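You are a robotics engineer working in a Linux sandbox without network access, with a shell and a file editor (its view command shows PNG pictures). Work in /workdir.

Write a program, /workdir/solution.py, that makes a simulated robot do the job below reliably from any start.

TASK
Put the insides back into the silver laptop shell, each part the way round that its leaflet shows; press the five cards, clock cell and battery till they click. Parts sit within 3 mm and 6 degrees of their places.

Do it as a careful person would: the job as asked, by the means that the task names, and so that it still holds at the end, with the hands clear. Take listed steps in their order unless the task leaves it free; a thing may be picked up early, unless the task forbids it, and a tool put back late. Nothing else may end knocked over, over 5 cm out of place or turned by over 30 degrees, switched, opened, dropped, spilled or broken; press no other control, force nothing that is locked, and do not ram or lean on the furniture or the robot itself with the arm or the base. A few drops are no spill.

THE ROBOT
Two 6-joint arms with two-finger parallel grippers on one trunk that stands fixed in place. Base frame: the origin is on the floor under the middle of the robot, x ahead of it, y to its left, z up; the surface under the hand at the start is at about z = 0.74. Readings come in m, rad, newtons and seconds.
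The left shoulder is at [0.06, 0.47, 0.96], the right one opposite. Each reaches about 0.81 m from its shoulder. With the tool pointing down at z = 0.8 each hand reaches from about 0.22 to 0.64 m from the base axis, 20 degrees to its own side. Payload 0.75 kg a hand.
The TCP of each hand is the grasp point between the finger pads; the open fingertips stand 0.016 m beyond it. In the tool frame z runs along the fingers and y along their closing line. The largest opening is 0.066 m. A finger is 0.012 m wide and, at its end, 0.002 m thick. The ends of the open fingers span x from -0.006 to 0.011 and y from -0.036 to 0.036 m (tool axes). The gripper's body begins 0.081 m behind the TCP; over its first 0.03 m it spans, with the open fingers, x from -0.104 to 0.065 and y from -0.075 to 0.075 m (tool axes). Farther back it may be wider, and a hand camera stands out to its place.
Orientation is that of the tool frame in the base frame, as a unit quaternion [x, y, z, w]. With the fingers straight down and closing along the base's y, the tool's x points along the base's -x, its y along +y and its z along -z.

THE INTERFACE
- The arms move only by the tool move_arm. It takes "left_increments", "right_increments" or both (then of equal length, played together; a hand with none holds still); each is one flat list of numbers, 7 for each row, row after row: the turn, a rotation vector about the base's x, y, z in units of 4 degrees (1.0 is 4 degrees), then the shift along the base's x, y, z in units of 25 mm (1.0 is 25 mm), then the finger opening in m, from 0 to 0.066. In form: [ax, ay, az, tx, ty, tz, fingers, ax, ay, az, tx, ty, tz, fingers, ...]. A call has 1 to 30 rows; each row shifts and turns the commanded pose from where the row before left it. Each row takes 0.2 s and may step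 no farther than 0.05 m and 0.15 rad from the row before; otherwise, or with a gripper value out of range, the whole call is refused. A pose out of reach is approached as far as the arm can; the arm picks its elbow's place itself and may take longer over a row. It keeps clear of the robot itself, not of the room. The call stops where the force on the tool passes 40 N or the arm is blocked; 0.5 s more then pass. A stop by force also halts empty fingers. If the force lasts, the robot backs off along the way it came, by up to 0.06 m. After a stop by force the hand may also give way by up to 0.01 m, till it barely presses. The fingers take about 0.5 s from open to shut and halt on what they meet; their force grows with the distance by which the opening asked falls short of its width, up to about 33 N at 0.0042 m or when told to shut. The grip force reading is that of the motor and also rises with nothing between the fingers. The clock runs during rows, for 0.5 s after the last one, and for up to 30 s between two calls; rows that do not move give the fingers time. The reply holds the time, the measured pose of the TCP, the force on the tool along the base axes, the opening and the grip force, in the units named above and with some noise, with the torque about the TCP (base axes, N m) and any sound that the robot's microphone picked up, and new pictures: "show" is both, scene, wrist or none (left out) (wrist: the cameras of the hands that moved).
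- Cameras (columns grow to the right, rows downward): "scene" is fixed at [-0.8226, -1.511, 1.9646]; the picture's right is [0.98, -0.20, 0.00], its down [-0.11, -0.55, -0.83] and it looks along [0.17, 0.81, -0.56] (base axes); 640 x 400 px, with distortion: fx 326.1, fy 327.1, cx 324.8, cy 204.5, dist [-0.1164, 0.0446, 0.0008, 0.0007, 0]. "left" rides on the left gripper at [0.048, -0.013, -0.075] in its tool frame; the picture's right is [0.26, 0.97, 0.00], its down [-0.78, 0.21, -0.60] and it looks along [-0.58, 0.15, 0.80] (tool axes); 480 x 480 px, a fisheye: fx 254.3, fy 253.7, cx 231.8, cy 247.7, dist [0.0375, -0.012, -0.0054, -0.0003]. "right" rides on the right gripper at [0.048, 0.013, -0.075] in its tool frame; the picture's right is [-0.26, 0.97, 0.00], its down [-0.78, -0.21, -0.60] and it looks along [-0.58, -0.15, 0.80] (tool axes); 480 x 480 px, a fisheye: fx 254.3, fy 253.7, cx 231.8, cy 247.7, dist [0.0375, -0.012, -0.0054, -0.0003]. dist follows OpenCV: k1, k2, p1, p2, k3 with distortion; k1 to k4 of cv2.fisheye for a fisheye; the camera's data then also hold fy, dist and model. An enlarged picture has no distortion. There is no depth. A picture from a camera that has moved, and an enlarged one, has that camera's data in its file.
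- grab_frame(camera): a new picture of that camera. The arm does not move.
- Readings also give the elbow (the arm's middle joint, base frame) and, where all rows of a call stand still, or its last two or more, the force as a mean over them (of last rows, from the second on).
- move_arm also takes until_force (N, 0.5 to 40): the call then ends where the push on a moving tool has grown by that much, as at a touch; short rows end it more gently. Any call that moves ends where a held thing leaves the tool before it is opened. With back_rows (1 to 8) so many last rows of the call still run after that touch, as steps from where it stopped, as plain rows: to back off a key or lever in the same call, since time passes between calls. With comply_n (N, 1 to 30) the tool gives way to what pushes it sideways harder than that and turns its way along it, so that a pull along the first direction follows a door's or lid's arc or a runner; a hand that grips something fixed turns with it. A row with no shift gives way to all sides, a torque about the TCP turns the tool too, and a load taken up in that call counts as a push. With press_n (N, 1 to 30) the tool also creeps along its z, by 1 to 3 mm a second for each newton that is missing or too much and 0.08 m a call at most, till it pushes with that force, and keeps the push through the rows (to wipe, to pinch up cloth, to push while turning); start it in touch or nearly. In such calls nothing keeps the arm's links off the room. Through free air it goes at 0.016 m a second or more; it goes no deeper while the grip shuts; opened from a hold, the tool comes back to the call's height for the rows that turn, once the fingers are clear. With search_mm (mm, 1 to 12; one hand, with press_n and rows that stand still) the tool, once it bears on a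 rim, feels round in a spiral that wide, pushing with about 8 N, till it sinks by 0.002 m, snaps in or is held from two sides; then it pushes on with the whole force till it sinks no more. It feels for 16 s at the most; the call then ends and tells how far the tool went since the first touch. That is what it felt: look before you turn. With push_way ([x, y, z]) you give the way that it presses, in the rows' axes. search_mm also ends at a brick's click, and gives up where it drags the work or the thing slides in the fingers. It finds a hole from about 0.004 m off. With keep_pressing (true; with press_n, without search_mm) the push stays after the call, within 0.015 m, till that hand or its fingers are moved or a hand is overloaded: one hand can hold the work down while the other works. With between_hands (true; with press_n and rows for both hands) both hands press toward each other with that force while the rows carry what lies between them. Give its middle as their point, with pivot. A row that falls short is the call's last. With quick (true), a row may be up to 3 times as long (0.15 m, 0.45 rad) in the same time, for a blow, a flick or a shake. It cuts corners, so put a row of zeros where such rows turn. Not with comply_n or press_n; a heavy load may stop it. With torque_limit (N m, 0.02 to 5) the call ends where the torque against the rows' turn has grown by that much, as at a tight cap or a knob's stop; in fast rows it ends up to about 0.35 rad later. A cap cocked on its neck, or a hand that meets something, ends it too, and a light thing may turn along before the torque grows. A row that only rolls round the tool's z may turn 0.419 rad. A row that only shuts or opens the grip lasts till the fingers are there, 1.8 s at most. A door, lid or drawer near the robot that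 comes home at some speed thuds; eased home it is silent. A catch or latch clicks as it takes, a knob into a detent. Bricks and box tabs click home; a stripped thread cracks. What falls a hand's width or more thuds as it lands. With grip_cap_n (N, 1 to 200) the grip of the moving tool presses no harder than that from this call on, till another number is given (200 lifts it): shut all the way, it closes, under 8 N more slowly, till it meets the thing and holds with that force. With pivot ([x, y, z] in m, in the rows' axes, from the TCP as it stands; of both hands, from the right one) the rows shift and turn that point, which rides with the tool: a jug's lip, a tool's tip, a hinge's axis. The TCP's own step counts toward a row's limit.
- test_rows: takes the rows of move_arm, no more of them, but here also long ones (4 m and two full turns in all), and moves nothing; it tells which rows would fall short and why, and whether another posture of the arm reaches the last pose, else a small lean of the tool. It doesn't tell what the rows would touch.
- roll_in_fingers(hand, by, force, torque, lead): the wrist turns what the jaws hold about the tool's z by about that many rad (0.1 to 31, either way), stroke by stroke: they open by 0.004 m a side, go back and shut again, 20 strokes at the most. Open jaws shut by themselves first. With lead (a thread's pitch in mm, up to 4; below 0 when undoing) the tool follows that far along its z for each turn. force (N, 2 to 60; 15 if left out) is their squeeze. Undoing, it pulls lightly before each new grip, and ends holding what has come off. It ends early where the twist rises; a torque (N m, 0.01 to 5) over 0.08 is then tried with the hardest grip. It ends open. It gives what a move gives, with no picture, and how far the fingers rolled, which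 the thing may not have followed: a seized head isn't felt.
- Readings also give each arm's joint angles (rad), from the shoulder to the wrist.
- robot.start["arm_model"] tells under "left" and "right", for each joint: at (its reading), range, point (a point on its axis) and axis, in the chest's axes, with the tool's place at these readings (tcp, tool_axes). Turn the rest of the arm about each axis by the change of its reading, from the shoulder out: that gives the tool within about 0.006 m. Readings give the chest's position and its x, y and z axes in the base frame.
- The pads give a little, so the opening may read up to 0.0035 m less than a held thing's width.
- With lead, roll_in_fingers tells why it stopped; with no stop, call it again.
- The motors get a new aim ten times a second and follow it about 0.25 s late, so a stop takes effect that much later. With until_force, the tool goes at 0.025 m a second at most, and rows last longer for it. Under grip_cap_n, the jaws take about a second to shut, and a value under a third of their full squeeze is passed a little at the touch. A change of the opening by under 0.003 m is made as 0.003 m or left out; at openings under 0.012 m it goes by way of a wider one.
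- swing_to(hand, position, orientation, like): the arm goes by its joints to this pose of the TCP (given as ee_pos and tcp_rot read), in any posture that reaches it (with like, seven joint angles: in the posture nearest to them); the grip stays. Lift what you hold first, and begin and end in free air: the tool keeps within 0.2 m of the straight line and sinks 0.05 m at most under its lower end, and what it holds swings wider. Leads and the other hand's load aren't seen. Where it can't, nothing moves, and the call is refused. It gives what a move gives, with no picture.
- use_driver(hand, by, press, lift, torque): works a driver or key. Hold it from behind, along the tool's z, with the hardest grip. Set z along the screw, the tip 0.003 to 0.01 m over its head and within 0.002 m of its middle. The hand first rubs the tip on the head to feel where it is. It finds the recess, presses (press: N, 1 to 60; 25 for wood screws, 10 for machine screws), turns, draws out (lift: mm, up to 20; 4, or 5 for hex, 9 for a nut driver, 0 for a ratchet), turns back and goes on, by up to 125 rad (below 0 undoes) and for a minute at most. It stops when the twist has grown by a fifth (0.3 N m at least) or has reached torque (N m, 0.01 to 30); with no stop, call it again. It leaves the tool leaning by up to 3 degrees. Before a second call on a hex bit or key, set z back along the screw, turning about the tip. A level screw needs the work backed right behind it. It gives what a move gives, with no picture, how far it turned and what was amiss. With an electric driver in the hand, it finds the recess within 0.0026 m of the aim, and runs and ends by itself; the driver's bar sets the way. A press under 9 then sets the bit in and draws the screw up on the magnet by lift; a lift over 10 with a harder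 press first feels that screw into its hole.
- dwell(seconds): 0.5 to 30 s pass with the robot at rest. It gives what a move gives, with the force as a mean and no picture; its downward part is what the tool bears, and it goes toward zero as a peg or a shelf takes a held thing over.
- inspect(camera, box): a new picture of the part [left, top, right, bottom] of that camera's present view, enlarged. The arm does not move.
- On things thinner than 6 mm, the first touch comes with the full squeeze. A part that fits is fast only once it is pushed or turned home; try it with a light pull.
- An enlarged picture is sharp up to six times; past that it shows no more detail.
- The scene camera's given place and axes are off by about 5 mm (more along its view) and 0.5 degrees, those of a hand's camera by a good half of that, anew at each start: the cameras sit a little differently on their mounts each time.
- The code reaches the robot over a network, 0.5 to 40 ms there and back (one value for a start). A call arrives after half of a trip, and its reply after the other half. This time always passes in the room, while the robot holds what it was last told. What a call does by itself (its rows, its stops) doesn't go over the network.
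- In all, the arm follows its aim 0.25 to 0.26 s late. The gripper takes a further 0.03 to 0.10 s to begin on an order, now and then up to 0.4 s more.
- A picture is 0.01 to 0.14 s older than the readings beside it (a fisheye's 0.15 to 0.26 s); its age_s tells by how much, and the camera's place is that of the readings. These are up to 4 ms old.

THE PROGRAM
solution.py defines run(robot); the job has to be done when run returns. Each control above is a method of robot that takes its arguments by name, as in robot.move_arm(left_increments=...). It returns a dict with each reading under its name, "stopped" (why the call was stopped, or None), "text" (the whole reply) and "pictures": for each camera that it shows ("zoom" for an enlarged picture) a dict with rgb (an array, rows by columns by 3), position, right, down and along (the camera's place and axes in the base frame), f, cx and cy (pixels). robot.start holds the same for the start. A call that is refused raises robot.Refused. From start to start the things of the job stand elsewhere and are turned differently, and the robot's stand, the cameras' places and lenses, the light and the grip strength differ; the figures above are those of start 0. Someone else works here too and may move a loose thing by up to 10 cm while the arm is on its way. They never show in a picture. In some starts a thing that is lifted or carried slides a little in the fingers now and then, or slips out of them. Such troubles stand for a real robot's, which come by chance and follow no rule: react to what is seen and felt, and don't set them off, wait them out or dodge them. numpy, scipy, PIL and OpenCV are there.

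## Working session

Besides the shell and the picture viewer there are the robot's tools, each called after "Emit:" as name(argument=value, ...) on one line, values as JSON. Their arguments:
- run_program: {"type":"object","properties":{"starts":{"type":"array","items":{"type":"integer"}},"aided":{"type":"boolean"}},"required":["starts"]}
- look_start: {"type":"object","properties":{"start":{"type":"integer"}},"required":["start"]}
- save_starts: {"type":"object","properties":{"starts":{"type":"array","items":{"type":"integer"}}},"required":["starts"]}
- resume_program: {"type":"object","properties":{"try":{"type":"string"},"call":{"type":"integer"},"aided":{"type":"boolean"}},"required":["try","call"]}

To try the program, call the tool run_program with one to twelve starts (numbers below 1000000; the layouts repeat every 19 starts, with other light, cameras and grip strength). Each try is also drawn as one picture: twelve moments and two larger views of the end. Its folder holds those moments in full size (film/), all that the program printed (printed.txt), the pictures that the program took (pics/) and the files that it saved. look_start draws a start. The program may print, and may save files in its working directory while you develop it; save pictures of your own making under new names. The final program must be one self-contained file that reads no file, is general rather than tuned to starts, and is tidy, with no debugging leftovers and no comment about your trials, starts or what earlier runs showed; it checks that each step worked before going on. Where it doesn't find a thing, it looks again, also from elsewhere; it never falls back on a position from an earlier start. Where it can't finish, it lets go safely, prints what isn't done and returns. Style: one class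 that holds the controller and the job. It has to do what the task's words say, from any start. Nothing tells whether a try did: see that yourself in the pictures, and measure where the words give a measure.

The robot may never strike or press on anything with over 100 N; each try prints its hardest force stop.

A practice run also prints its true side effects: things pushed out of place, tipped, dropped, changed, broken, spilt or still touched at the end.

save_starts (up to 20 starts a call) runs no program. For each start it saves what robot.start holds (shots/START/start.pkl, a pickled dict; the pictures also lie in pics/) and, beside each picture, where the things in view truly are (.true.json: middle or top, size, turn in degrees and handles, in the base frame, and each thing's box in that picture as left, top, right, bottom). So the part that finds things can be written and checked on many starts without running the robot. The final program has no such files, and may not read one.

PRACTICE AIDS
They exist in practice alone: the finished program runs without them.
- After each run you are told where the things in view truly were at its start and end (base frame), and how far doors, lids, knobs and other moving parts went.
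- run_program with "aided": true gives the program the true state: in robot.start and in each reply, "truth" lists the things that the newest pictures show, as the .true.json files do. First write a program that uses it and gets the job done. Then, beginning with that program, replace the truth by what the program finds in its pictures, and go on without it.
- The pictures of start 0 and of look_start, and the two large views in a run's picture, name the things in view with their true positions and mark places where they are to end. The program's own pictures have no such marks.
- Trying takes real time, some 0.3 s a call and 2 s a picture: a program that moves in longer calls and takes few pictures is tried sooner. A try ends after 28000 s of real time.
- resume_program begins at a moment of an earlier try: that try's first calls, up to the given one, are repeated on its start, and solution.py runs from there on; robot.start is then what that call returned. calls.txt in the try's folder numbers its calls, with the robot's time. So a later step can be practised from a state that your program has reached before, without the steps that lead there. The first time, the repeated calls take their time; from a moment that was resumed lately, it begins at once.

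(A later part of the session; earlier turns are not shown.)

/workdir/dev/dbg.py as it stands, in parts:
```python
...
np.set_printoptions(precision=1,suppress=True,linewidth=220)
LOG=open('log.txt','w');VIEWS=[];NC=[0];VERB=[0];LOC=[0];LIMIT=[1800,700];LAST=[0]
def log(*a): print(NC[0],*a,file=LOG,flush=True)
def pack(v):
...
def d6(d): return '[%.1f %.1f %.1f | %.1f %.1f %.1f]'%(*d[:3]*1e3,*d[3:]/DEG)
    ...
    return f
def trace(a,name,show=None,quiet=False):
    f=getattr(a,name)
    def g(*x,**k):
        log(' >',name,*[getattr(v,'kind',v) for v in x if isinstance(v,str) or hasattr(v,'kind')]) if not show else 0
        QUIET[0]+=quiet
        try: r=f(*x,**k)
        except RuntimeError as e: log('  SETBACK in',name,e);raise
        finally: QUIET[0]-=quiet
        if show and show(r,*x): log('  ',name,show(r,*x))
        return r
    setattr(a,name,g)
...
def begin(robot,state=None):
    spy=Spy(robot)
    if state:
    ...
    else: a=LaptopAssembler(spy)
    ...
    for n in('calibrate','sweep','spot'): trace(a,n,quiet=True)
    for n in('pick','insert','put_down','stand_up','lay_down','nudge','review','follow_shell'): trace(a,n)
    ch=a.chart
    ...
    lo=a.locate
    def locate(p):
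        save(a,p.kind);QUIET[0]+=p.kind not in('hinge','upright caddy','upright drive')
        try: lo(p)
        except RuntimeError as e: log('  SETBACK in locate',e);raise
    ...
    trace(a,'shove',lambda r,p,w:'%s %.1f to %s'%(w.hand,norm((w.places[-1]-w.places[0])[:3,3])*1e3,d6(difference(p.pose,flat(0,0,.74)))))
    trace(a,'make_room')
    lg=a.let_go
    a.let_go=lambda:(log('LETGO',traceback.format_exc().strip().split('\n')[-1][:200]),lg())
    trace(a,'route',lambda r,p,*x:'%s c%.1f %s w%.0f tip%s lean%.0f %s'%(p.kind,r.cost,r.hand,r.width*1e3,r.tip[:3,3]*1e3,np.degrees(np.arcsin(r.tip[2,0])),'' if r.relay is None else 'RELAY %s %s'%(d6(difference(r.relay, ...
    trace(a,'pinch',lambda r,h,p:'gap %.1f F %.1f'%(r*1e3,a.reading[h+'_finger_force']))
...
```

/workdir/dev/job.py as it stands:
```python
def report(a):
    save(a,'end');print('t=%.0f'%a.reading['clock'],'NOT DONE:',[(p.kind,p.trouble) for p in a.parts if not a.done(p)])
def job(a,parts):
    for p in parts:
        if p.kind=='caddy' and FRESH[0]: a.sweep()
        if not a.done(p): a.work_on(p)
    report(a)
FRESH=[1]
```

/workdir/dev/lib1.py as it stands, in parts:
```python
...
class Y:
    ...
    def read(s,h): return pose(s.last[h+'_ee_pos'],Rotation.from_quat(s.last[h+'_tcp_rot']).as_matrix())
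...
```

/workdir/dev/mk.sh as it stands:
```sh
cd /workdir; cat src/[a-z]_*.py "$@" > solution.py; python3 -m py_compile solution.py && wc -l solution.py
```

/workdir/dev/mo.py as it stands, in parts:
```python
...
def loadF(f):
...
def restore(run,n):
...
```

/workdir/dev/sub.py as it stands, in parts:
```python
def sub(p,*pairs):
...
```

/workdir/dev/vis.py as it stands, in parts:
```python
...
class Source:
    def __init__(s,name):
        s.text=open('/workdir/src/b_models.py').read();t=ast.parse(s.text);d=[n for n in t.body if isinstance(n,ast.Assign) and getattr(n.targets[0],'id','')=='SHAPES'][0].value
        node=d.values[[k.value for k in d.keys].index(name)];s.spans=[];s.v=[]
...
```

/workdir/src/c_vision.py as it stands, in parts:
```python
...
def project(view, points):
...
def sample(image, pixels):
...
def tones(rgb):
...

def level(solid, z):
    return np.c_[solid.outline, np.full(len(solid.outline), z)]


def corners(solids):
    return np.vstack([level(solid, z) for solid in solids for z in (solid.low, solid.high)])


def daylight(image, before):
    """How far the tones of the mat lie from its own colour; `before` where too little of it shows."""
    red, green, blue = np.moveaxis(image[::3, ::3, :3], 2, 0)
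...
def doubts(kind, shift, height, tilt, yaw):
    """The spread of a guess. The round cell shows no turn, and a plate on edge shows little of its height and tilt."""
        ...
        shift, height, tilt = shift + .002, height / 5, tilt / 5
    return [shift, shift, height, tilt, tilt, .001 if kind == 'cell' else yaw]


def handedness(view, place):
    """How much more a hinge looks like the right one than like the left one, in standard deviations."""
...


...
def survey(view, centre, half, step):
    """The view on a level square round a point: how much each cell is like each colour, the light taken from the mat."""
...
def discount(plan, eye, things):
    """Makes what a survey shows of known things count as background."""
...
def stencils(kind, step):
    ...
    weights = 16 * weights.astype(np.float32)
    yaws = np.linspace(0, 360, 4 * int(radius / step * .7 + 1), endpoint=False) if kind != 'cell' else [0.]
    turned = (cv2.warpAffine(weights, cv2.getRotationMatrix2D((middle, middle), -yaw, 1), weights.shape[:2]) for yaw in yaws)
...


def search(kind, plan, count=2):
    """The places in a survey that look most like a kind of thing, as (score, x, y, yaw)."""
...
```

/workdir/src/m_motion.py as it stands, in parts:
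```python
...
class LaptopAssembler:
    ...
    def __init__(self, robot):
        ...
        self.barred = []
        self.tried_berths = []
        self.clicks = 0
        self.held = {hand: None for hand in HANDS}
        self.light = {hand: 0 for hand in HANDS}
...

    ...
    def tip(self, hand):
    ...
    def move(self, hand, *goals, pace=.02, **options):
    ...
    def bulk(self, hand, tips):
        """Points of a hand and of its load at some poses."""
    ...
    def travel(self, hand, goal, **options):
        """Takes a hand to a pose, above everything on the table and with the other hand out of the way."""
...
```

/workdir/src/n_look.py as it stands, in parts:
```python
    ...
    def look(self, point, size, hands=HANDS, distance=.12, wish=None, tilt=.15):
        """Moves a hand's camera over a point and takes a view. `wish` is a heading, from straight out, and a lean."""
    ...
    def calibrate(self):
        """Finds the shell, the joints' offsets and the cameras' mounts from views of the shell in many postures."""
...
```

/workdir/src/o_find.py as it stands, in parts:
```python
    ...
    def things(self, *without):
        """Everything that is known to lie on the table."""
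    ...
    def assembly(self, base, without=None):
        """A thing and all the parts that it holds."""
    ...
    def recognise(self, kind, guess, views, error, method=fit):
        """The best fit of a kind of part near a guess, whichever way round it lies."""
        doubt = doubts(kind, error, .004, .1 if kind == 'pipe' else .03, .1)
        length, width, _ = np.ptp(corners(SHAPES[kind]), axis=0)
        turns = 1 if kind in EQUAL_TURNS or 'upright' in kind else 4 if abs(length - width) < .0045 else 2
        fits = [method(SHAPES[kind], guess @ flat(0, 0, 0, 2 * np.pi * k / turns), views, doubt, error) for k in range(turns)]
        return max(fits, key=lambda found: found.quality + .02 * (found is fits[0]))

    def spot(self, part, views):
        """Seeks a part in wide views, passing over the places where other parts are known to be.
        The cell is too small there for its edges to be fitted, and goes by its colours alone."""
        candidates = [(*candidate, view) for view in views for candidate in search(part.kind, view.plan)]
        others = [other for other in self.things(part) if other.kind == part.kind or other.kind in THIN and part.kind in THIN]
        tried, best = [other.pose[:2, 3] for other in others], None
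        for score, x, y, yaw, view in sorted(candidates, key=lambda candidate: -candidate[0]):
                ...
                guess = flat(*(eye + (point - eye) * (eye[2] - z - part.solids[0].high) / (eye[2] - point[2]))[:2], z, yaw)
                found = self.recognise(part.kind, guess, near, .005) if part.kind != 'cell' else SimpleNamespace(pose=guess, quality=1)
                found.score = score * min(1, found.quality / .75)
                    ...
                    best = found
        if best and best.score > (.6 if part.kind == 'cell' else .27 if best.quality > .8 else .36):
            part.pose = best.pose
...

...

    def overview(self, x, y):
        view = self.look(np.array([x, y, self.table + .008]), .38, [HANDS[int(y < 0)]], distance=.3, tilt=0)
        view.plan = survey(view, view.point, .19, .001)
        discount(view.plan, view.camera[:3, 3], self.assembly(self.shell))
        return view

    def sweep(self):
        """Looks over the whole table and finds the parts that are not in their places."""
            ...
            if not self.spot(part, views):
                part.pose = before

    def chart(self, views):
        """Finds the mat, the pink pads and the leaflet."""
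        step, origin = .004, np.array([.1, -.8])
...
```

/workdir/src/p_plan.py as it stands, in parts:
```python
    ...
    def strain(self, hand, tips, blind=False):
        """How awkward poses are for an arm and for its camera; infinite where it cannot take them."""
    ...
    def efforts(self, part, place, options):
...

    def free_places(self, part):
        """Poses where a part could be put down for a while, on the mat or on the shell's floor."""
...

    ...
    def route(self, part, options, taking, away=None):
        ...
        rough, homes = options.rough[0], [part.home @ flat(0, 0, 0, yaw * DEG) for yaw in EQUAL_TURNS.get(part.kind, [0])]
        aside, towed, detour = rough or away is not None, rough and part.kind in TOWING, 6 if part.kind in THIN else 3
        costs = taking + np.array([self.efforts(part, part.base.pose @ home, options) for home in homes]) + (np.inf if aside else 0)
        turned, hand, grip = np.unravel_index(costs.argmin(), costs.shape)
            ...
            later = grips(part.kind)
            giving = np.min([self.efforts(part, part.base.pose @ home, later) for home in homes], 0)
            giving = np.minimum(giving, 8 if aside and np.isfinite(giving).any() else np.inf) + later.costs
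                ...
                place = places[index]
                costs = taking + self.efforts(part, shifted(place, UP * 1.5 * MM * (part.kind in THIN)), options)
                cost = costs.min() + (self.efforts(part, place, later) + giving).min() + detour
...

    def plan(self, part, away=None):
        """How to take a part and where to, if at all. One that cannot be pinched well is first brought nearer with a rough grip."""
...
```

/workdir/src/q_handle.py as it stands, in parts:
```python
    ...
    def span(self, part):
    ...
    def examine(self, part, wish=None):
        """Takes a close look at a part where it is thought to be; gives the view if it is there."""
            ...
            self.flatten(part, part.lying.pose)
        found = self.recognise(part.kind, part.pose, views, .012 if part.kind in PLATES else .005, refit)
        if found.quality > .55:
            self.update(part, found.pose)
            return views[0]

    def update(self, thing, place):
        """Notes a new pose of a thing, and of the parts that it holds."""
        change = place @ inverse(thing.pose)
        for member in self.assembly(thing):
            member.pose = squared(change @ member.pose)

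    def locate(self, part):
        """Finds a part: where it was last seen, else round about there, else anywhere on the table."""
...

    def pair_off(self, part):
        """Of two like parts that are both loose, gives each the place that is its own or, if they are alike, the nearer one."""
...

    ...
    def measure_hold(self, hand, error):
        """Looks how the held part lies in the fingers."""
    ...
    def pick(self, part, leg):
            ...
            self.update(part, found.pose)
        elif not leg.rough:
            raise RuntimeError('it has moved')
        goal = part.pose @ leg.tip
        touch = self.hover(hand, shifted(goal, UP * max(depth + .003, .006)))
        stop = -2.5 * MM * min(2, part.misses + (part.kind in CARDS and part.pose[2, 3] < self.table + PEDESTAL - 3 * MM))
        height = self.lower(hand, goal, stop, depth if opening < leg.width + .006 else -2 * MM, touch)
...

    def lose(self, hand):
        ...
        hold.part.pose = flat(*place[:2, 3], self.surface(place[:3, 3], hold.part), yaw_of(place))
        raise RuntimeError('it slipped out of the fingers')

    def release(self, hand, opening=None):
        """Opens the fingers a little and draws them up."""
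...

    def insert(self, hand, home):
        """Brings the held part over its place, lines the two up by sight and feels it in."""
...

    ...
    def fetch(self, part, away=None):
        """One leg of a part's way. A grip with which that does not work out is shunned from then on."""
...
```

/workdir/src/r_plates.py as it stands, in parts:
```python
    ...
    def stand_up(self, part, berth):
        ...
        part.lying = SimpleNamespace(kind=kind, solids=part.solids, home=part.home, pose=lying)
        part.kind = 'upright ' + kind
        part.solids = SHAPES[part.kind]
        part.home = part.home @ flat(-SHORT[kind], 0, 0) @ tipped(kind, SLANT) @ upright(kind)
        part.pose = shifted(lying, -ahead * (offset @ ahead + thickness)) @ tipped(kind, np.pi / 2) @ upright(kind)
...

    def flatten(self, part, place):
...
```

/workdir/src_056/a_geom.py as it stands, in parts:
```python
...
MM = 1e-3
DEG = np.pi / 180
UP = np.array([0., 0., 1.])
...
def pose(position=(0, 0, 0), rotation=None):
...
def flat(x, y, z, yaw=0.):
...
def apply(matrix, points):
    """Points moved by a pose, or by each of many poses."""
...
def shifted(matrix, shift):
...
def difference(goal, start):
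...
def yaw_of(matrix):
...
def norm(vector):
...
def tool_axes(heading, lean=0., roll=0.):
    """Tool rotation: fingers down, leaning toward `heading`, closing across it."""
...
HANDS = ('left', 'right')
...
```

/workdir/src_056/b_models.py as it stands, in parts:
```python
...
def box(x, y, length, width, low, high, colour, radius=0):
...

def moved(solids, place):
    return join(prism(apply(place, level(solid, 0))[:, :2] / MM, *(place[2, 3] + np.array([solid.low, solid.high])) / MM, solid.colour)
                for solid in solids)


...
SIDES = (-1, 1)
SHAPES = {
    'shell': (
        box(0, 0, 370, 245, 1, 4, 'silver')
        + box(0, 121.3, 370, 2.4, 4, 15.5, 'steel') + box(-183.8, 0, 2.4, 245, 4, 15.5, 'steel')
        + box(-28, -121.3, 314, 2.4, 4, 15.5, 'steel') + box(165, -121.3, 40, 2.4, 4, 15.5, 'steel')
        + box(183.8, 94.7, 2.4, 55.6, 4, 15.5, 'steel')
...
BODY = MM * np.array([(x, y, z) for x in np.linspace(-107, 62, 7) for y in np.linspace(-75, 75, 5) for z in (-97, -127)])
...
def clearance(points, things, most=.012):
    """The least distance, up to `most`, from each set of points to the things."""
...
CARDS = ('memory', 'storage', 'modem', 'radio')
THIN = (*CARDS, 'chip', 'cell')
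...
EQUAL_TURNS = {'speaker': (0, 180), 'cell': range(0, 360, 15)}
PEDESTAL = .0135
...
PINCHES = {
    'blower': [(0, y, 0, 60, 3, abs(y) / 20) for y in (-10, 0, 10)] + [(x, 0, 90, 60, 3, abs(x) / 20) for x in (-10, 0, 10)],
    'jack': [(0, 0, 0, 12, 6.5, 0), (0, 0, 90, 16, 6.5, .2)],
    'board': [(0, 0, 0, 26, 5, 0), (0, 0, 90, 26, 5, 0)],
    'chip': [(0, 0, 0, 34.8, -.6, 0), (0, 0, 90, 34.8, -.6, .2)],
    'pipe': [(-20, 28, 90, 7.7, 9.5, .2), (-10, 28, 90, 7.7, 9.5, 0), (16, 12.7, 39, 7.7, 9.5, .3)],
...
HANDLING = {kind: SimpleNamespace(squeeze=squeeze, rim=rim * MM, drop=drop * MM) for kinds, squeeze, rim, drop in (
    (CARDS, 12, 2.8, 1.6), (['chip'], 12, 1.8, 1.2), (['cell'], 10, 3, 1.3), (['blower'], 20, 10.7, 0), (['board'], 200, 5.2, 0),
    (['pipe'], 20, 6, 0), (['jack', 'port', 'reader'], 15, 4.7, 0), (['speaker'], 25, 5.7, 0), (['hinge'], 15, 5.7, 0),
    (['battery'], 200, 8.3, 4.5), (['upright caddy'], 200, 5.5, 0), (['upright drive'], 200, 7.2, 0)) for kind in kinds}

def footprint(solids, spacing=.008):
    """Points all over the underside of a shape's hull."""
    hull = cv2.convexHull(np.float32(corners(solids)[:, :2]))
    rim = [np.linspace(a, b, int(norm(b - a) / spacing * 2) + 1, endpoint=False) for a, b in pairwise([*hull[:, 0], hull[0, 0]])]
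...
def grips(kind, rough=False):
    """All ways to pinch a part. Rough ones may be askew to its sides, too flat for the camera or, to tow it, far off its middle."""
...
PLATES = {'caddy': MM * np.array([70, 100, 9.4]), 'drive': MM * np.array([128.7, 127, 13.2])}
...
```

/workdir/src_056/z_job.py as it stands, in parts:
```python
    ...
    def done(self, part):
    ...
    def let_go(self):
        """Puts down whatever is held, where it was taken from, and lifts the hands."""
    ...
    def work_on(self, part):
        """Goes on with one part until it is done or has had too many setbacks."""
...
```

View /tmp/a.png

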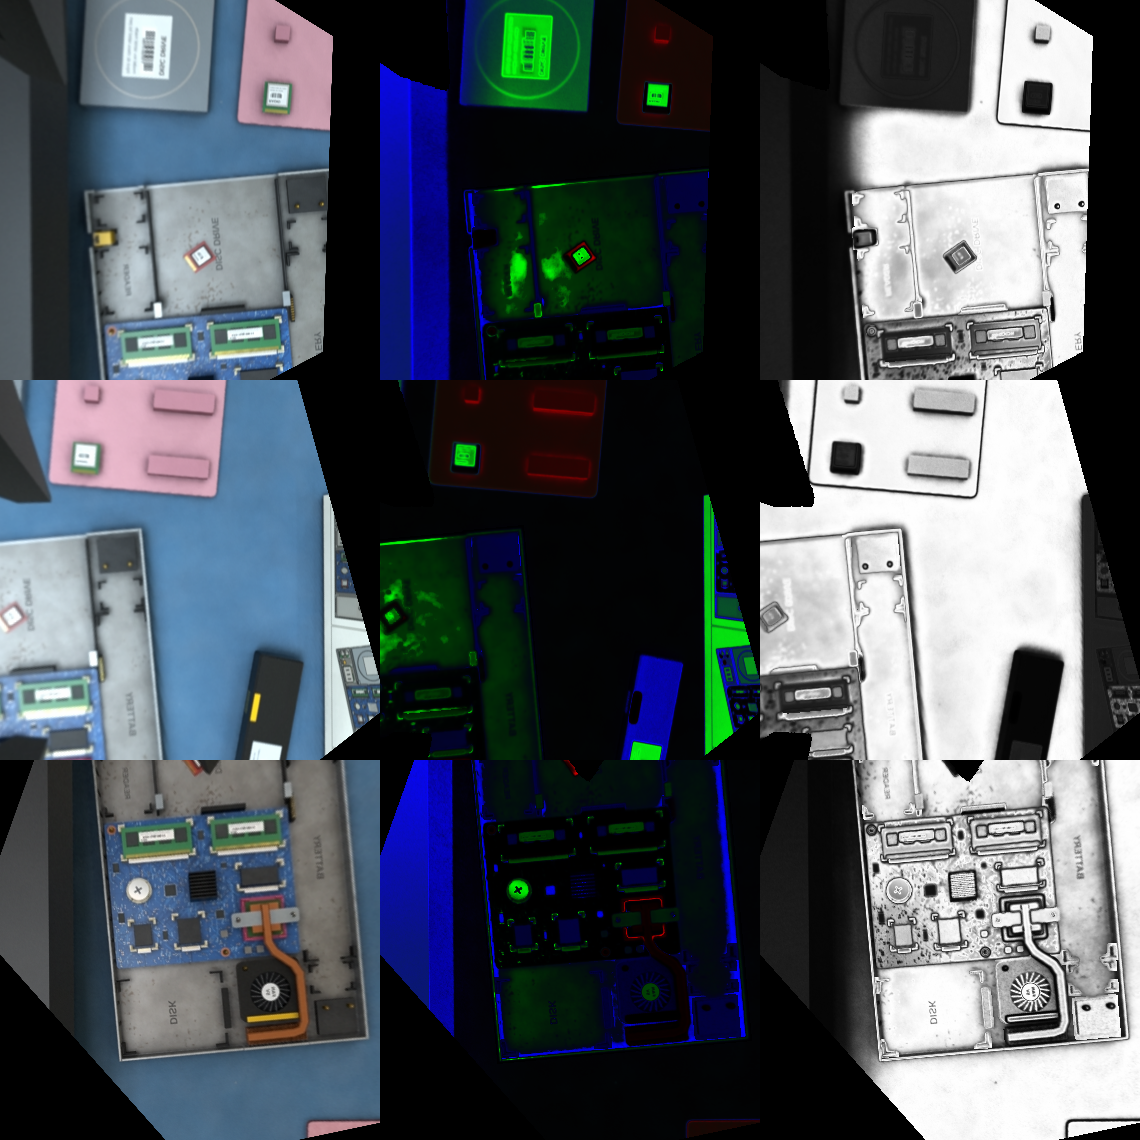

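```bash
cd /workdir && cat > /tmp/e3.py <<'EOF'
exec(open('dev/sub.py').read())
sub('src/b_models.py',
'''

def footprint(''',
'''
# A small part that slips out of the fingers may land on its back, where it shows no marks, and the jack also on a side.
FALLEN = {'fallen ' + kind: kind for kind in (*THIN, 'blower', 'port', 'reader', 'speaker', 'jack')}
SHAPES.update({name: moved(SHAPES[kind][:1], flat(0, 0, max(solid.high for solid in SHAPES[kind]) - SHAPES[kind][0].high))
               for name, kind in FALLEN.items()})
SHAPES.update({'sidelong jack': box(0, 0, 14.4, 16, 0, 12, 'yellow', 1), 'endwise jack': box(0, 0, 14.4, 12, 0, 16, 'yellow', 1)})
FALLEN.update({'sidelong jack': 'jack', 'endwise jack': 'jack'})
HANDLING.update({name: HANDLING[kind] for name, kind in FALLEN.items()})
PINCHES.update({
    name: [(*np.roll((end * max(0, size[axis] / 2 - 9), 0), axis), 90 - 90 * axis, size[1 - axis], -.3 if kind in THIN else 4, 0)
           for size in [np.ptp(SHAPES[name][0].outline, axis=0) / MM] for axis in (0, 1) for end in SIDES]
    for name, kind in FALLEN.items()})


def footprint(''',
'''def moved(solids, place):
''',
'''def level(solid, z):
    return np.c_[solid.outline, np.full(len(solid.outline), z)]


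def corners(solids):
    return np.vstack([level(solid, z) for solid in solids for z in (solid.low, solid.high)])


def moved(solids, place):
''')
sub('src/c_vision.py',
'''def level(solid, z):
    return np.c_[solid.outline, np.full(len(solid.outline), z)]


def corners(solids):
    return np.vstack([level(solid, z) for solid in solids for z in (solid.low, solid.high)])


''', '',
".001 if kind == 'cell' else yaw]", ".001 if 'cell' in kind else yaw]",
"if kind != 'cell' else [0.]", "if 'cell' not in kind else [0.]",
'''def handedness(''',
'''def marking(view, solid, place):
    """How widely the tones on top of a solid differ."""
    points = np.linspace(.05, .82, 24)[:, None, None] * footprint([solid], .004) + UP * solid.high
    shades = sample(view.image, project(view, apply(place, points)))
    return np.ptp(np.percentile(shades[shades[..., 3] > .99, 1], (3, 97))) if shades[..., 3].max() > .99 else 0


def handedness(''')
sub('src/m_motion.py', "        self.tried_berths = []\n", "        self.tried_berths = []\n        self.dropped = set()\n")
sub('src/o_find.py',
'''        """The best fit of a kind of part near a guess, whichever way round it lies."""
        doubt = doubts(kind, error, .004, .1 if kind == 'pipe' else .03, .1)
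        length, width, _ = np.ptp(corners(SHAPES[kind]), axis=0)
        turns = 1 if kind in EQUAL_TURNS or 'upright' in kind else 4 if abs(length - width) < .0045 else 2
        fits = [method(SHAPES[kind], guess @ flat(0, 0, 0, 2 * np.pi * k / turns), views, doubt, error) for k in range(turns)]
''',
'''        """The best fit of a kind of part near a guess, whichever way round it lies."""
        doubt, fits = doubts(kind, error, .004, .1 if FALLEN.get(kind, kind) in ('pipe', *self.dropped) else .03, .1), []
        for name in [name for name in FALLEN if FALLEN[name] == FALLEN.get(kind)] or [kind]:
            length, width, _ = np.ptp(corners(SHAPES[name]), axis=0)
            alike = name in EQUAL_TURNS or name in FALLEN or 'upright' in name
            for yaw in range(0, 180 if alike else 360, 90 if abs(length - width) < .0045 and 'cell' not in name else 180):
                fits.append(method(SHAPES[name], guess @ flat(0, 0, 0, yaw * DEG), views, doubt, error))
                fits[-1].kind = name
''',
"""        others = [other for other in self.things(part) if other.kind == part.kind or other.kind in THIN and part.kind in THIN]
""",
"""        alike = PINCHES if part.kind in FALLEN else THIN if part.kind in THIN else [part.kind]
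        others, tiny = [other for other in self.things(part) if other.kind in alike], 'cell' in part.kind
""",
"found = self.recognise(part.kind, guess, near, .005) if part.kind != 'cell' else SimpleNamespace(pose=guess, quality=1)",
"found = SimpleNamespace(pose=guess, quality=1) if tiny else self.recognise(part.kind, guess, near, .005)",
"(.6 if part.kind == 'cell' else", "(.6 if tiny else",
'''    def overview(self, x, y):
        view = self.look(np.array([x, y, self.table + .008]), .38, [HANDS[int(y < 0)]], distance=.3, tilt=0)
        view.plan = survey(view, view.point, .19, .001)
''',
'''    def overview(self, x, y, size=.38):
        view = self.look(np.array([x, y, self.table + .008]), size, [HANDS[int(y < 0)]], tilt=0)
        view.plan = survey(view, view.point, size / 2, .001)
''',
"""                part.pose = before

""",
"""                part.pose = before
        return views

""")
sub('src/p_plan.py',
'''    def free_places(self, part):''',
'''    def giving(self, part, home, options):
        """The cost by hand and grip of putting a part in its place. A fallen one is to be tipped over instead, which takes
        a grip that leans far back, best at the end that goes up; the jack always goes over toward its own x."""
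        if part.kind not in FALLEN:
            return self.efforts(part, part.base.pose @ home, options)
        back = options.tips[:, :3, 0]
        able = (back[:, 2] > .38) & ((back[:, 0] < -.5) | (FALLEN[part.kind] != 'jack'))
        return np.tile(np.where(able, 7 - 12 * back[:, 2] + 40 * (back * options.tips[:, :3, 3]).sum(1), np.inf), (2, 1))

    def free_places(self, part):''',
"np.array([self.efforts(part, part.base.pose @ home, options) for home in homes])", "np.array([self.giving(part, home, options) for home in homes])",
"np.min([self.efforts(part, part.base.pose @ home, later) for home in homes], 0)", "np.min([self.giving(part, home, later) for home in homes], 0)",
"6 if part.kind in THIN else 3", "6 if thin else 3",
"UP * 1.5 * MM * (part.kind in THIN)", "UP * 1.5 * MM * thin",
"        aside, towed, detour =", "        thin = FALLEN.get(part.kind, part.kind) in THIN\n        aside, towed, detour =")
s=open('src/q_handle.py').read()
a=s.index('        found = self.recognise(part.kind, part.pose, views, .012');b=s.index('    def update(')
s=s[:a]+'''        found = self.recognise(part.kind, part.pose, views, .012 if part.kind in PLATES else .005, refit)
        doubted = 'fallen ' + part.kind in FALLEN and part.kind in self.dropped
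        blank = (doubted or part.kind in FALLEN) and marking(views[0], SHAPES[found.kind][0], found.pose) < .35
        if found.quality > .55 and blank == (part.kind in FALLEN):
            self.reshape(part, found.kind)
            self.update(part, found.pose)
            return views[0]

    def reshape(self, part, kind):
        part.kind, part.solids = kind, SHAPES[kind]

'''+s[b:]
a=s.index('    def locate(');b=s.index('    def pair_off(')
s=s[:a]+'''    def glimpses(self, part):
        """Ever wider sets of views to seek a part in, beginning with none at all."""
        if part.pose is not None:
            x, y = part.pose[:2, 3]
            yield []
            for size in (.22, .38) if part.kind in self.dropped and self.span(part) < .12 else (.38,):
                yield [self.overview(x, y, size)]
        yield self.sweep()

    def sight(self, part, views):
        return (not views or self.spot(part, views)) and self.examine(part)

    def salvage(self, part, views):
        """Seeks a part as lying on its back or side; if it does, takes one step toward righting it and says so."""
        kind = part.kind
        try:
            self.reshape(part, 'fallen ' + kind)
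            if not self.sight(part, views):
                return False
            self.fetch(part)
            return True
        finally:
            self.reshape(part, kind)

    def locate(self, part, turns=6):
        """Finds a part: where it was last seen, else round about there, else anywhere on the table. Rights it if need be."""
        if part.lying and (self.examine(part) or self.examine(part, (60, 10))):
            return
        if part.lying:
            self.flatten(part, part.lying.pose)
        for views in self.glimpses(part):
            if self.sight(part, views):
                return
            if turns and part.kind in self.dropped and 'fallen ' + part.kind in FALLEN and self.salvage(part, views):
                return self.locate(part, turns - 1)
        part.pose = None
        self.dropped.add(part.kind)
        raise RuntimeError('it was not found')

'''+s[b:]
open('src/q_handle.py','w').write(s)
sub('src/q_handle.py',
"(part.kind in CARDS and part.pose[2, 3] < self.table + PEDESTAL - 3 * MM)", "(part.kind in (*CARDS, *FALLEN) and part.pose[2, 3] < self.table + PEDESTAL - 3 * MM)",
"""        raise RuntimeError('it slipped out of the fingers')
""",
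"""        self.dropped.add(hold.part.kind)
        raise RuntimeError('it slipped out of the fingers')
""",
'''    def insert(self, hand, home):''',
'''    def tip_over(self, hand):
        """Turns the held part on toward its proper side and lets go of it as low as the hand can get over free mat."""
        hold, start = self.held[hand], self.tip(hand)
        turned = pose(rotation=tool_axes(0, (76 if 'jack' in hold.part.kind else 112) * DEG - np.arcsin(start[2, 0])))
        turned[2, 3] = max(.013 - apply(turned, BODY)[:, 2].min(), .003 - self.bulk(hand, turned)[:, 2].min())
        places = self.free_places(hold.part)
        places = places[places[:, 2, 3] < self.table + .002]
        tips = places @ turned
        costs = (self.strain(hand, flat(0, 0, .01) @ tips, True) + 5 * norm((tips - start)[:, :3, 3])
                 - 150 * clearance(places[:, None, :3, 3] - UP * .1, self.things(), self.span(hold.part) / 2 + .02))
        best = next((index for index in np.argsort(costs)[:np.isfinite(costs).sum()]
                     if clearance(self.bulk(hand, tips[index:index + 1]), self.things())[0] > .008), None)
        if best is None:
            raise RuntimeError('there is no room to turn it over')
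        self.travel(hand, shifted(tips[best], UP * .008))
        self.move(hand, tips[best], pace=.002, wait=2)
        self.release(hand, hold.width + .014)
        hold.part.pose = flat(*hold.part.pose[:2, 3], self.table, yaw_of(places[best]))

    def insert(self, hand, home):''',
"        if not leg.rough:\n            self.measure_hold(hand, .003)",
"        if part.kind in FALLEN and leg.relay is None:\n            self.tip_over(hand)\n            return True\n        if not leg.rough and part.kind not in FALLEN:\n            self.measure_hold(hand, .003)")
sub('src/r_plates.py',
"""        part.kind = 'upright ' + kind
        part.solids = SHAPES[part.kind]
""", """        self.reshape(part, 'upright ' + kind)
""")
sub('dev/dbg.py',
"    def locate(p):", "    def locate(p,*x):", "try: lo(p)", "try: lo(p,*x)",
"'review','follow_shell')", "'review','follow_shell','tip_over')",
"def trace(a,name",
"""_marking=marking
def marking(view,solid,place):
    m=_marking(view,solid,place);log('   marking %.2f'%m,solid.colour);pickle.dump((NC[0],'mark',[pack(view)],[solid],place,place,0,0),open('mark%04d.pkl'%NC[0],'wb'));return m
def trace(a,name""",
"    trace(a,'make_room')\n",
"    trace(a,'make_room')\n    trace(a,'examine',lambda r,p,*x:'%s %s q%.2f %s %s'%(p.kind,bool(r),REC[0].quality,d6(difference(REC[0].pose,flat(0,0,.74))),[(t['centre'],t['yaw'],t['tilt']) for t in spy.truth if p.kind.split()[-1] in t['name']]) if not r or a.dropped&{p.kind.split()[-1]} else '')\n    trace(a,'recognise',lambda r,*x:REC.__setitem__(0,r) or '')\n",
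"LAST=[0]", "LAST=[0];REC=[0]")
EOF
python3 /tmp/e3.py; bash dev/mk.sh; cat dev/sw.py | head -20; cat dev/ef.py
```

```text
1976 solution.py
exec(open('dev/vis.py').read())
def loadV(r):
    V,n,shell,truth=pickle.load(open(r+'/V.pkl','rb'));out=[]
    for d in V:
        rgb,m=d['image'];out.append(SimpleNamespace(**{**d,'image':np.dstack([tones(rgb),m.astype(np.float32)])}))
    l=0
    for v in out: l=v.light=daylight(v.image,l)
    return out,n,shell,truth
RUNS=['runs/032_start%d'%s for s in (0,1,2,4,5,6,7,8)]
NAMES={'shell':'shell','board':'main board','blower':'blower','caddy':'caddy','drive':'drive','reader':'reader','port':'port board','jack':'jack','speaker':'speaker','hinge':'hinge','pipe':'heat pipe','chip':'core chip','battery':'battery','memory':'memory','storage':'storage','modem':'modem','radio':'radio','cell':'cell'}
def mosaic(V,step=.001):
    X,Y=np.meshgrid(np.arange(.85,.12,-step),np.arange(.8,-.72,-step),indexing='ij');P=np.dstack([X,Y,0*X+.748]);best=np.full(X.shape,-9.);out=np.zeros(X.shape+(3,),np.uint8)
    for v in V:
        im=sample(v.image,project(v,P));r=unit(P-v.camera[:3,3]);s=np.where(im[...,3]>.99,-r[...,2],-10);m=s>best;best[m]=s[m];out[m]=np.clip(np.exp(im[m][:,:3])-14,0,255)
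    return out
REST={'chip':.0145,'memory':.0135,'storage':.0135,'modem':.0135,'radio':.0135,'cell':.0135}
def good_views(V,p,n=3):
    o=[]
    for v in V:
        u=project(v,p)
# re-run saved fits with the present code: ef.py TAG [kinds]  -> /tmp/ef_TAG.pkl ; ef.py cmp A B
import sys
if sys.argv[1]=='cmp':
    import pickle,numpy as np
    A,B=(pickle.load(open('/tmp/ef_%s.pkl'%t,'rb')) for t in sys.argv[2:4])
    for k in sorted({v[0] for v in B.values()}):
        F=[f for f in B if B[f][0]==k and f in A];a,b=(np.array([D[f][1] for f in F]) for D in (A,B));g=a>.5
        d=np.array([np.linalg.norm((A[f][3]-B[f][3])[:3,3]) for f in F])*1e3
        print('%-14s n%3d good%3d q %.2f->%.2f p10 %.2f->%.2f lost %d gained %d  shift p50 %.2f p95 %.2f'%(k,len(F),g.sum(),a[g].mean(),b[g].mean(),np.percentile(a[g],10),np.percentile(b[g],10),(g&(b<.5)).sum(),(~g&(b>.5)).sum(),*np.percentile(d[g],[50,95])),[f[5:-4]+' %.2f>%.2f'%(x,y) for f,x,y in zip(F,a,b) if x>.5>y][:3])
    sys.exit()
exec(open('dev/ce.py').read())
from multiprocessing import Pool
cv2.setNumThreads(1)
def unpack(d): rgb,m=d['image'];return SimpleNamespace(**{**d,'image':np.dstack([tones(rgb),m.astype(np.float32)])})
def one(f):
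    N,k,V,solids,guess,P,doubt,error=pickle.load(open(f,'rb'))
    if sys.argv[2:] and k not in sys.argv[2:]: return f,None
    r=fit(SHAPES.get(k,solids),guess,[unpack(v) for v in V],doubt,error);return f,(k,r.quality,r.count,r.pose)
fs={}
for f in sorted(glob.glob('runs/056*/fit*.pkl'),key=lambda f:int(f.split('_')[-1][:-4])): fs.setdefault(f.rsplit('_',1)[0],f)
with Pool(4) as p: R={f:r for f,r in p.map(one,sorted(fs.values()),8) if r}
pickle.dump(R,open('/tmp/ef_%s.pkl'%sys.argv[1],'wb'));print(len(R))
```

```bash
cd /workdir && cat > /tmp/t.py <<'EOF'
__name__='x'
exec(open('dev/mo.py').read())
import time
def unpack(d): rgb,m=d['image'];return SimpleNamespace(**{**d,'image':np.dstack([tones(rgb),m.astype(np.float32)])})
R={}
for f in sorted(glob.glob('runs/056*/fit*.pkl')):
    N,k,V,solids,guess,P,doubt,error=pickle.load(open(f,'rb'))
    if 'fallen '+k in FALLEN: R.setdefault(k,[]).append(marking(unpack(V[0]),SHAPES[k][0],P))
for k,v in R.items(): print(k,len(v),np.round(np.percentile(v,[0,5,20,50,100]),2))
a=restore('runs/056_start9',364);V,n,shell,truth=loadF('runs/056_start9/V0364.pkl')
for v in V: v.plan=survey(v,v.point,.19,.001);discount(v.plan,v.camera[:3,3],a.assembly(a.shell))
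p=[p for p in a.parts if p.kind=='memory' and not p.placed];print([q.pose[:3,3] for q in p]);p=p[0]
a.dropped.add('memory');a.reshape(p,'fallen memory')
print(np.round(sorted([c for v in V for c in search(p.kind,v.plan)],reverse=True)[:5],3))
print(a.spot(p,V),p.pose)
t=time.time();leg=a.plan(p);print(time.time()-t,leg)
for k in FALLEN: print(k,len(grips(k).tips),len(grips(k,True).tips),PINCHES[k])
EOF
python3 /tmp/t.py | cut -c1-250
```

```text
blower 53 [2.01 2.02 2.12 2.32 2.6 ]
jack 121 [0.35 0.6  1.06 1.2  1.67]
chip 77 [0.4  0.41 0.54 0.69 2.09]
memory 79 [0.98 1.05 1.23 1.28 1.6 ]
cell 51 [0.41 0.55 0.58 0.85 2.61]
modem 44 [0.92 1.1  1.28 1.45 1.91]
radio 51 [0.46 0.61 0.67 0.89 1.82]
storage 51 [0.97 1.   1.19 1.35 1.78]
port 131 [0.1  1.   1.14 1.22 1.86]
reader 103 [1.   1.09 1.13 1.23 1.47]
speaker 194 [0.84 1.01 1.11 1.33 2.25]
[array([ 0.6 , -0.15,  0.74]), array([ 0.68, -0.29,  0.75])]
[[ 0.61  0.66 -0.2   4.6 ]
 [ 0.54  0.66 -0.2   1.46]
 [ 0.5   0.68 -0.29  4.6 ]
 [ 0.39  0.64 -0.19  1.35]
 [ 0.39  0.29 -0.38  2.02]]
True [[-0.11  0.99  0.03  0.67]
 [-0.97 -0.11  0.21 -0.2 ]
 [ 0.22 -0.    0.98  0.74]
 [ 0.    0.    0.    1.  ]]
3.8621392250061035 namespace(cost=np.float64(11.820122553232363), hand='right', grip=np.int64(0), relay=array([[ 1.  , -0.01, -0.  ,  0.46],
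       [ 0.01,  1.  ,  0.  , -0.12],
       [ 0.  , -0.  ,  1.  ,  0.74],
       [ 0.  ,  0.  ,  0.  ,  1.  ]]), tip=array([[-0.  , -1.  ,  0.  ,  0.  ],
       [-0.87,  0.  ,  0.5 , -0.02],
       [-0.5 ,  0.  , -0.87,  0.  ],
       [ 0.  ,  0.  ,  0.  ,  1.  ]]), width=np.float64(0.03), rough=np.False_, towed=np.False_)
fallen memory 52 320 [(np.float64(-6.0), np.float64(0.0), 90, np.float64(68.0), -0.3, 0), (np.float64(6.0), np.float64(0.0), 90, np.float64(68.0), -0.3, 0), (np.float64(0.0), np.float64(-25.0), 0, np.float64(30.0), -0.3, 0), (np.float64(0.0), np.floa
fallen storage 104 640 [(np.float64(-2.0), np.float64(0.0), 90, np.float64(42.0), -0.3, 0), (np.float64(2.0), np.float64(0.0), 90, np.float64(42.0), -0.3, 0), (np.float64(0.0), np.float64(-12.0), 0, np.float64(22.0), -0.3, 0), (np.float64(0.0), np.fl
fallen modem 104 640 [(np.float64(-4.0), np.float64(0.0), 90, np.float64(22.0), -0.3, 0), (np.float64(4.0), np.float64(0.0), 90, np.float64(22.0), -0.3, 0), (np.float64(0.0), np.float64(-2.0), 0, np.float64(26.0), -0.3, 0), (np.float64(0.0), np.float
fallen radio 104 640 [(np.float64(-6.0), np.float64(0.0), 90, np.float64(27.0), -0.3, 0), (np.float64(6.0), np.float64(0.0), 90, np.float64(27.0), -0.3, 0), (np.float64(0.0), np.float64(-4.5), 0, np.float64(30.0), -0.3, 0), (np.float64(0.0), np.float
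fallen chip 104 640 [(np.float64(-8.399999999999999), np.float64(0.0), 90, np.float64(34.8), -0.3, 0), (np.float64(8.399999999999999), np.float64(0.0), 90, np.float64(34.8), -0.3, 0), (np.float64(0.0), np.float64(-8.399999999999999), 0, np.float64(34
fallen cell 104 640 [(np.float64(-1.0), np.float64(0.0), 90, np.float64(20.0), -0.3, 0), (np.float64(1.0), np.float64(0.0), 90, np.float64(20.0), -0.3, 0), (np.float64(0.0), np.float64(-1.0), 0, np.float64(20.0), -0.3, 0), (np.float64(0.0), np.float6
fallen blower 104 128 [(np.float64(-20.938441702975688), np.float64(0.0), 90, np.float64(59.876883405951375), 4, 0), (np.float64(20.938441702975688), np.float64(0.0), 90, np.float64(59.876883405951375), 4, 0), (np.float64(0.0), np.float64(-20.9384417
fallen port 104 640 [(np.float64(-4.0), np.float64(0.0), 90, np.float64(42.0), 4, 0), (np.float64(4.0), np.float64(0.0), 90, np.float64(42.0), 4, 0), (np.float64(0.0), np.float64(-12.0), 0, np.float64(26.0), 4, 0), (np.float64(0.0), np.float64(12.0),
fallen reader 104 384 [(np.float64(-21.0), np.float64(0.0), 90, np.float64(42.0), 4, 0), (np.float64(21.0), np.float64(0.0), 90, np.float64(42.0), 4, 0), (np.float64(0.0), np.float64(-12.0), 0, np.float64(60.0), 4, 0), (np.float64(0.0), np.float64(12
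fallen speaker 104 624 [(np.float64(-2.959371523963954), np.float64(0.0), 90, np.float64(37.918743047927904), 4, 0), (np.float64(2.959371523963954), np.float64(0.0), 90, np.float64(37.918743047927904), 4, 0), (np.float64(0.0), np.float64(-9.959371523
fallen jack 104 640 [(np.int64(0), np.int64(0), 90, np.float64(15.975376681190276), 4, 0), (np.int64(0), np.int64(0), 90, np.float64(15.975376681190276), 4, 0), (np.int64(0), np.int64(0), 0, np.float64(11.975376681190276), 4, 0), (np.int64(0), np.int
sidelong jack 104 640 [(np.int64(0), np.int64(0), 90, np.float64(15.975376681190276), 4, 0), (np.int64(0), np.int64(0), 90, np.float64(15.975376681190276), 4, 0), (np.int64(0), np.int64(0), 0, np.float64(14.375376681190275), 4, 0), (np.int64(0), np.i
endwise jack 104 640 [(np.int64(0), np.int64(0), 90, np.float64(11.975376681190276), 4, 0), (np.int64(0), np.int64(0), 90, np.float64(11.975376681190276), 4, 0), (np.int64(0), np.int64(0), 0, np.float64(14.375376681190275), 4, 0), (np.int64(0), np.in
```

```bash
cd /workdir && ls shots | tr '\n' ' ' && cat > dev/flip.py <<'EOF'
def which(robot):
    import glob
    for f in glob.glob('/workdir/shots/*/start.pkl'):
        s=pickle.load(open(f,'rb'))
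        if max(norm(np.subtract(s[h+'_ee_pos'],robot.start[h+'_ee_pos'])) for h in HANDS)<.0006: return int(f.split('/')[-2])
def flips(a,kinds):
    a.calibrate();a.sweep()
    for k in kinds:
        p=[p for p in a.parts if p.kind==k.strip('!') and not p.placed][0]
        if k[0]=='!':
            try:
                for _ in range(3):
                    a.locate(p);log('DEVFLIP',k);n=a.tip_over;done=[]
                    a.tip_over=lambda h:(n(h),done.append(1))
                    a.reshape(p,'fallen '+k[1:]);q=_fit0[0]=1
                    try: a.fetch(p)
                    finally: a.reshape(p,k[1:]);a.tip_over=n;_fit0[0]=0
                    if done: break
            except a.troubles as e: log('DEVFAIL',e);a.let_go()
            a.dropped.add(p.kind);p.shunned=[]
        a.work_on(p)
_fit0=[0];_refit=refit
def refit(solids,guess,views,doubt,error=4*MM):
    return SimpleNamespace(pose=guess,quality=1,count=99) if _fit0[0] else _refit(solids,guess,views,doubt,error)
def run(robot):
    n=which(robot);a=begin(robot);log('START',n)
    try:
        if n in FLIPS: flips(a,FLIPS[n])
        else: a.run()
    except KeyboardInterrupt: pass
    report(a)
EOF
echo "FLIPS={1:['!jack','board','!chip','!memory','!cell','!modem'],3:['!blower','board','!radio','!storage','!port','!reader','!speaker']}" > /tmp/f.py; bash dev/mk.sh dev/dbg.py dev/job.py dev/flip.py /tmp/f.py; cp -r src src_057
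```

```text
0 1 10 11 12 13 14 15 16 17 18 2 3 4 5 6 7 8 9 2098 solution.py
```

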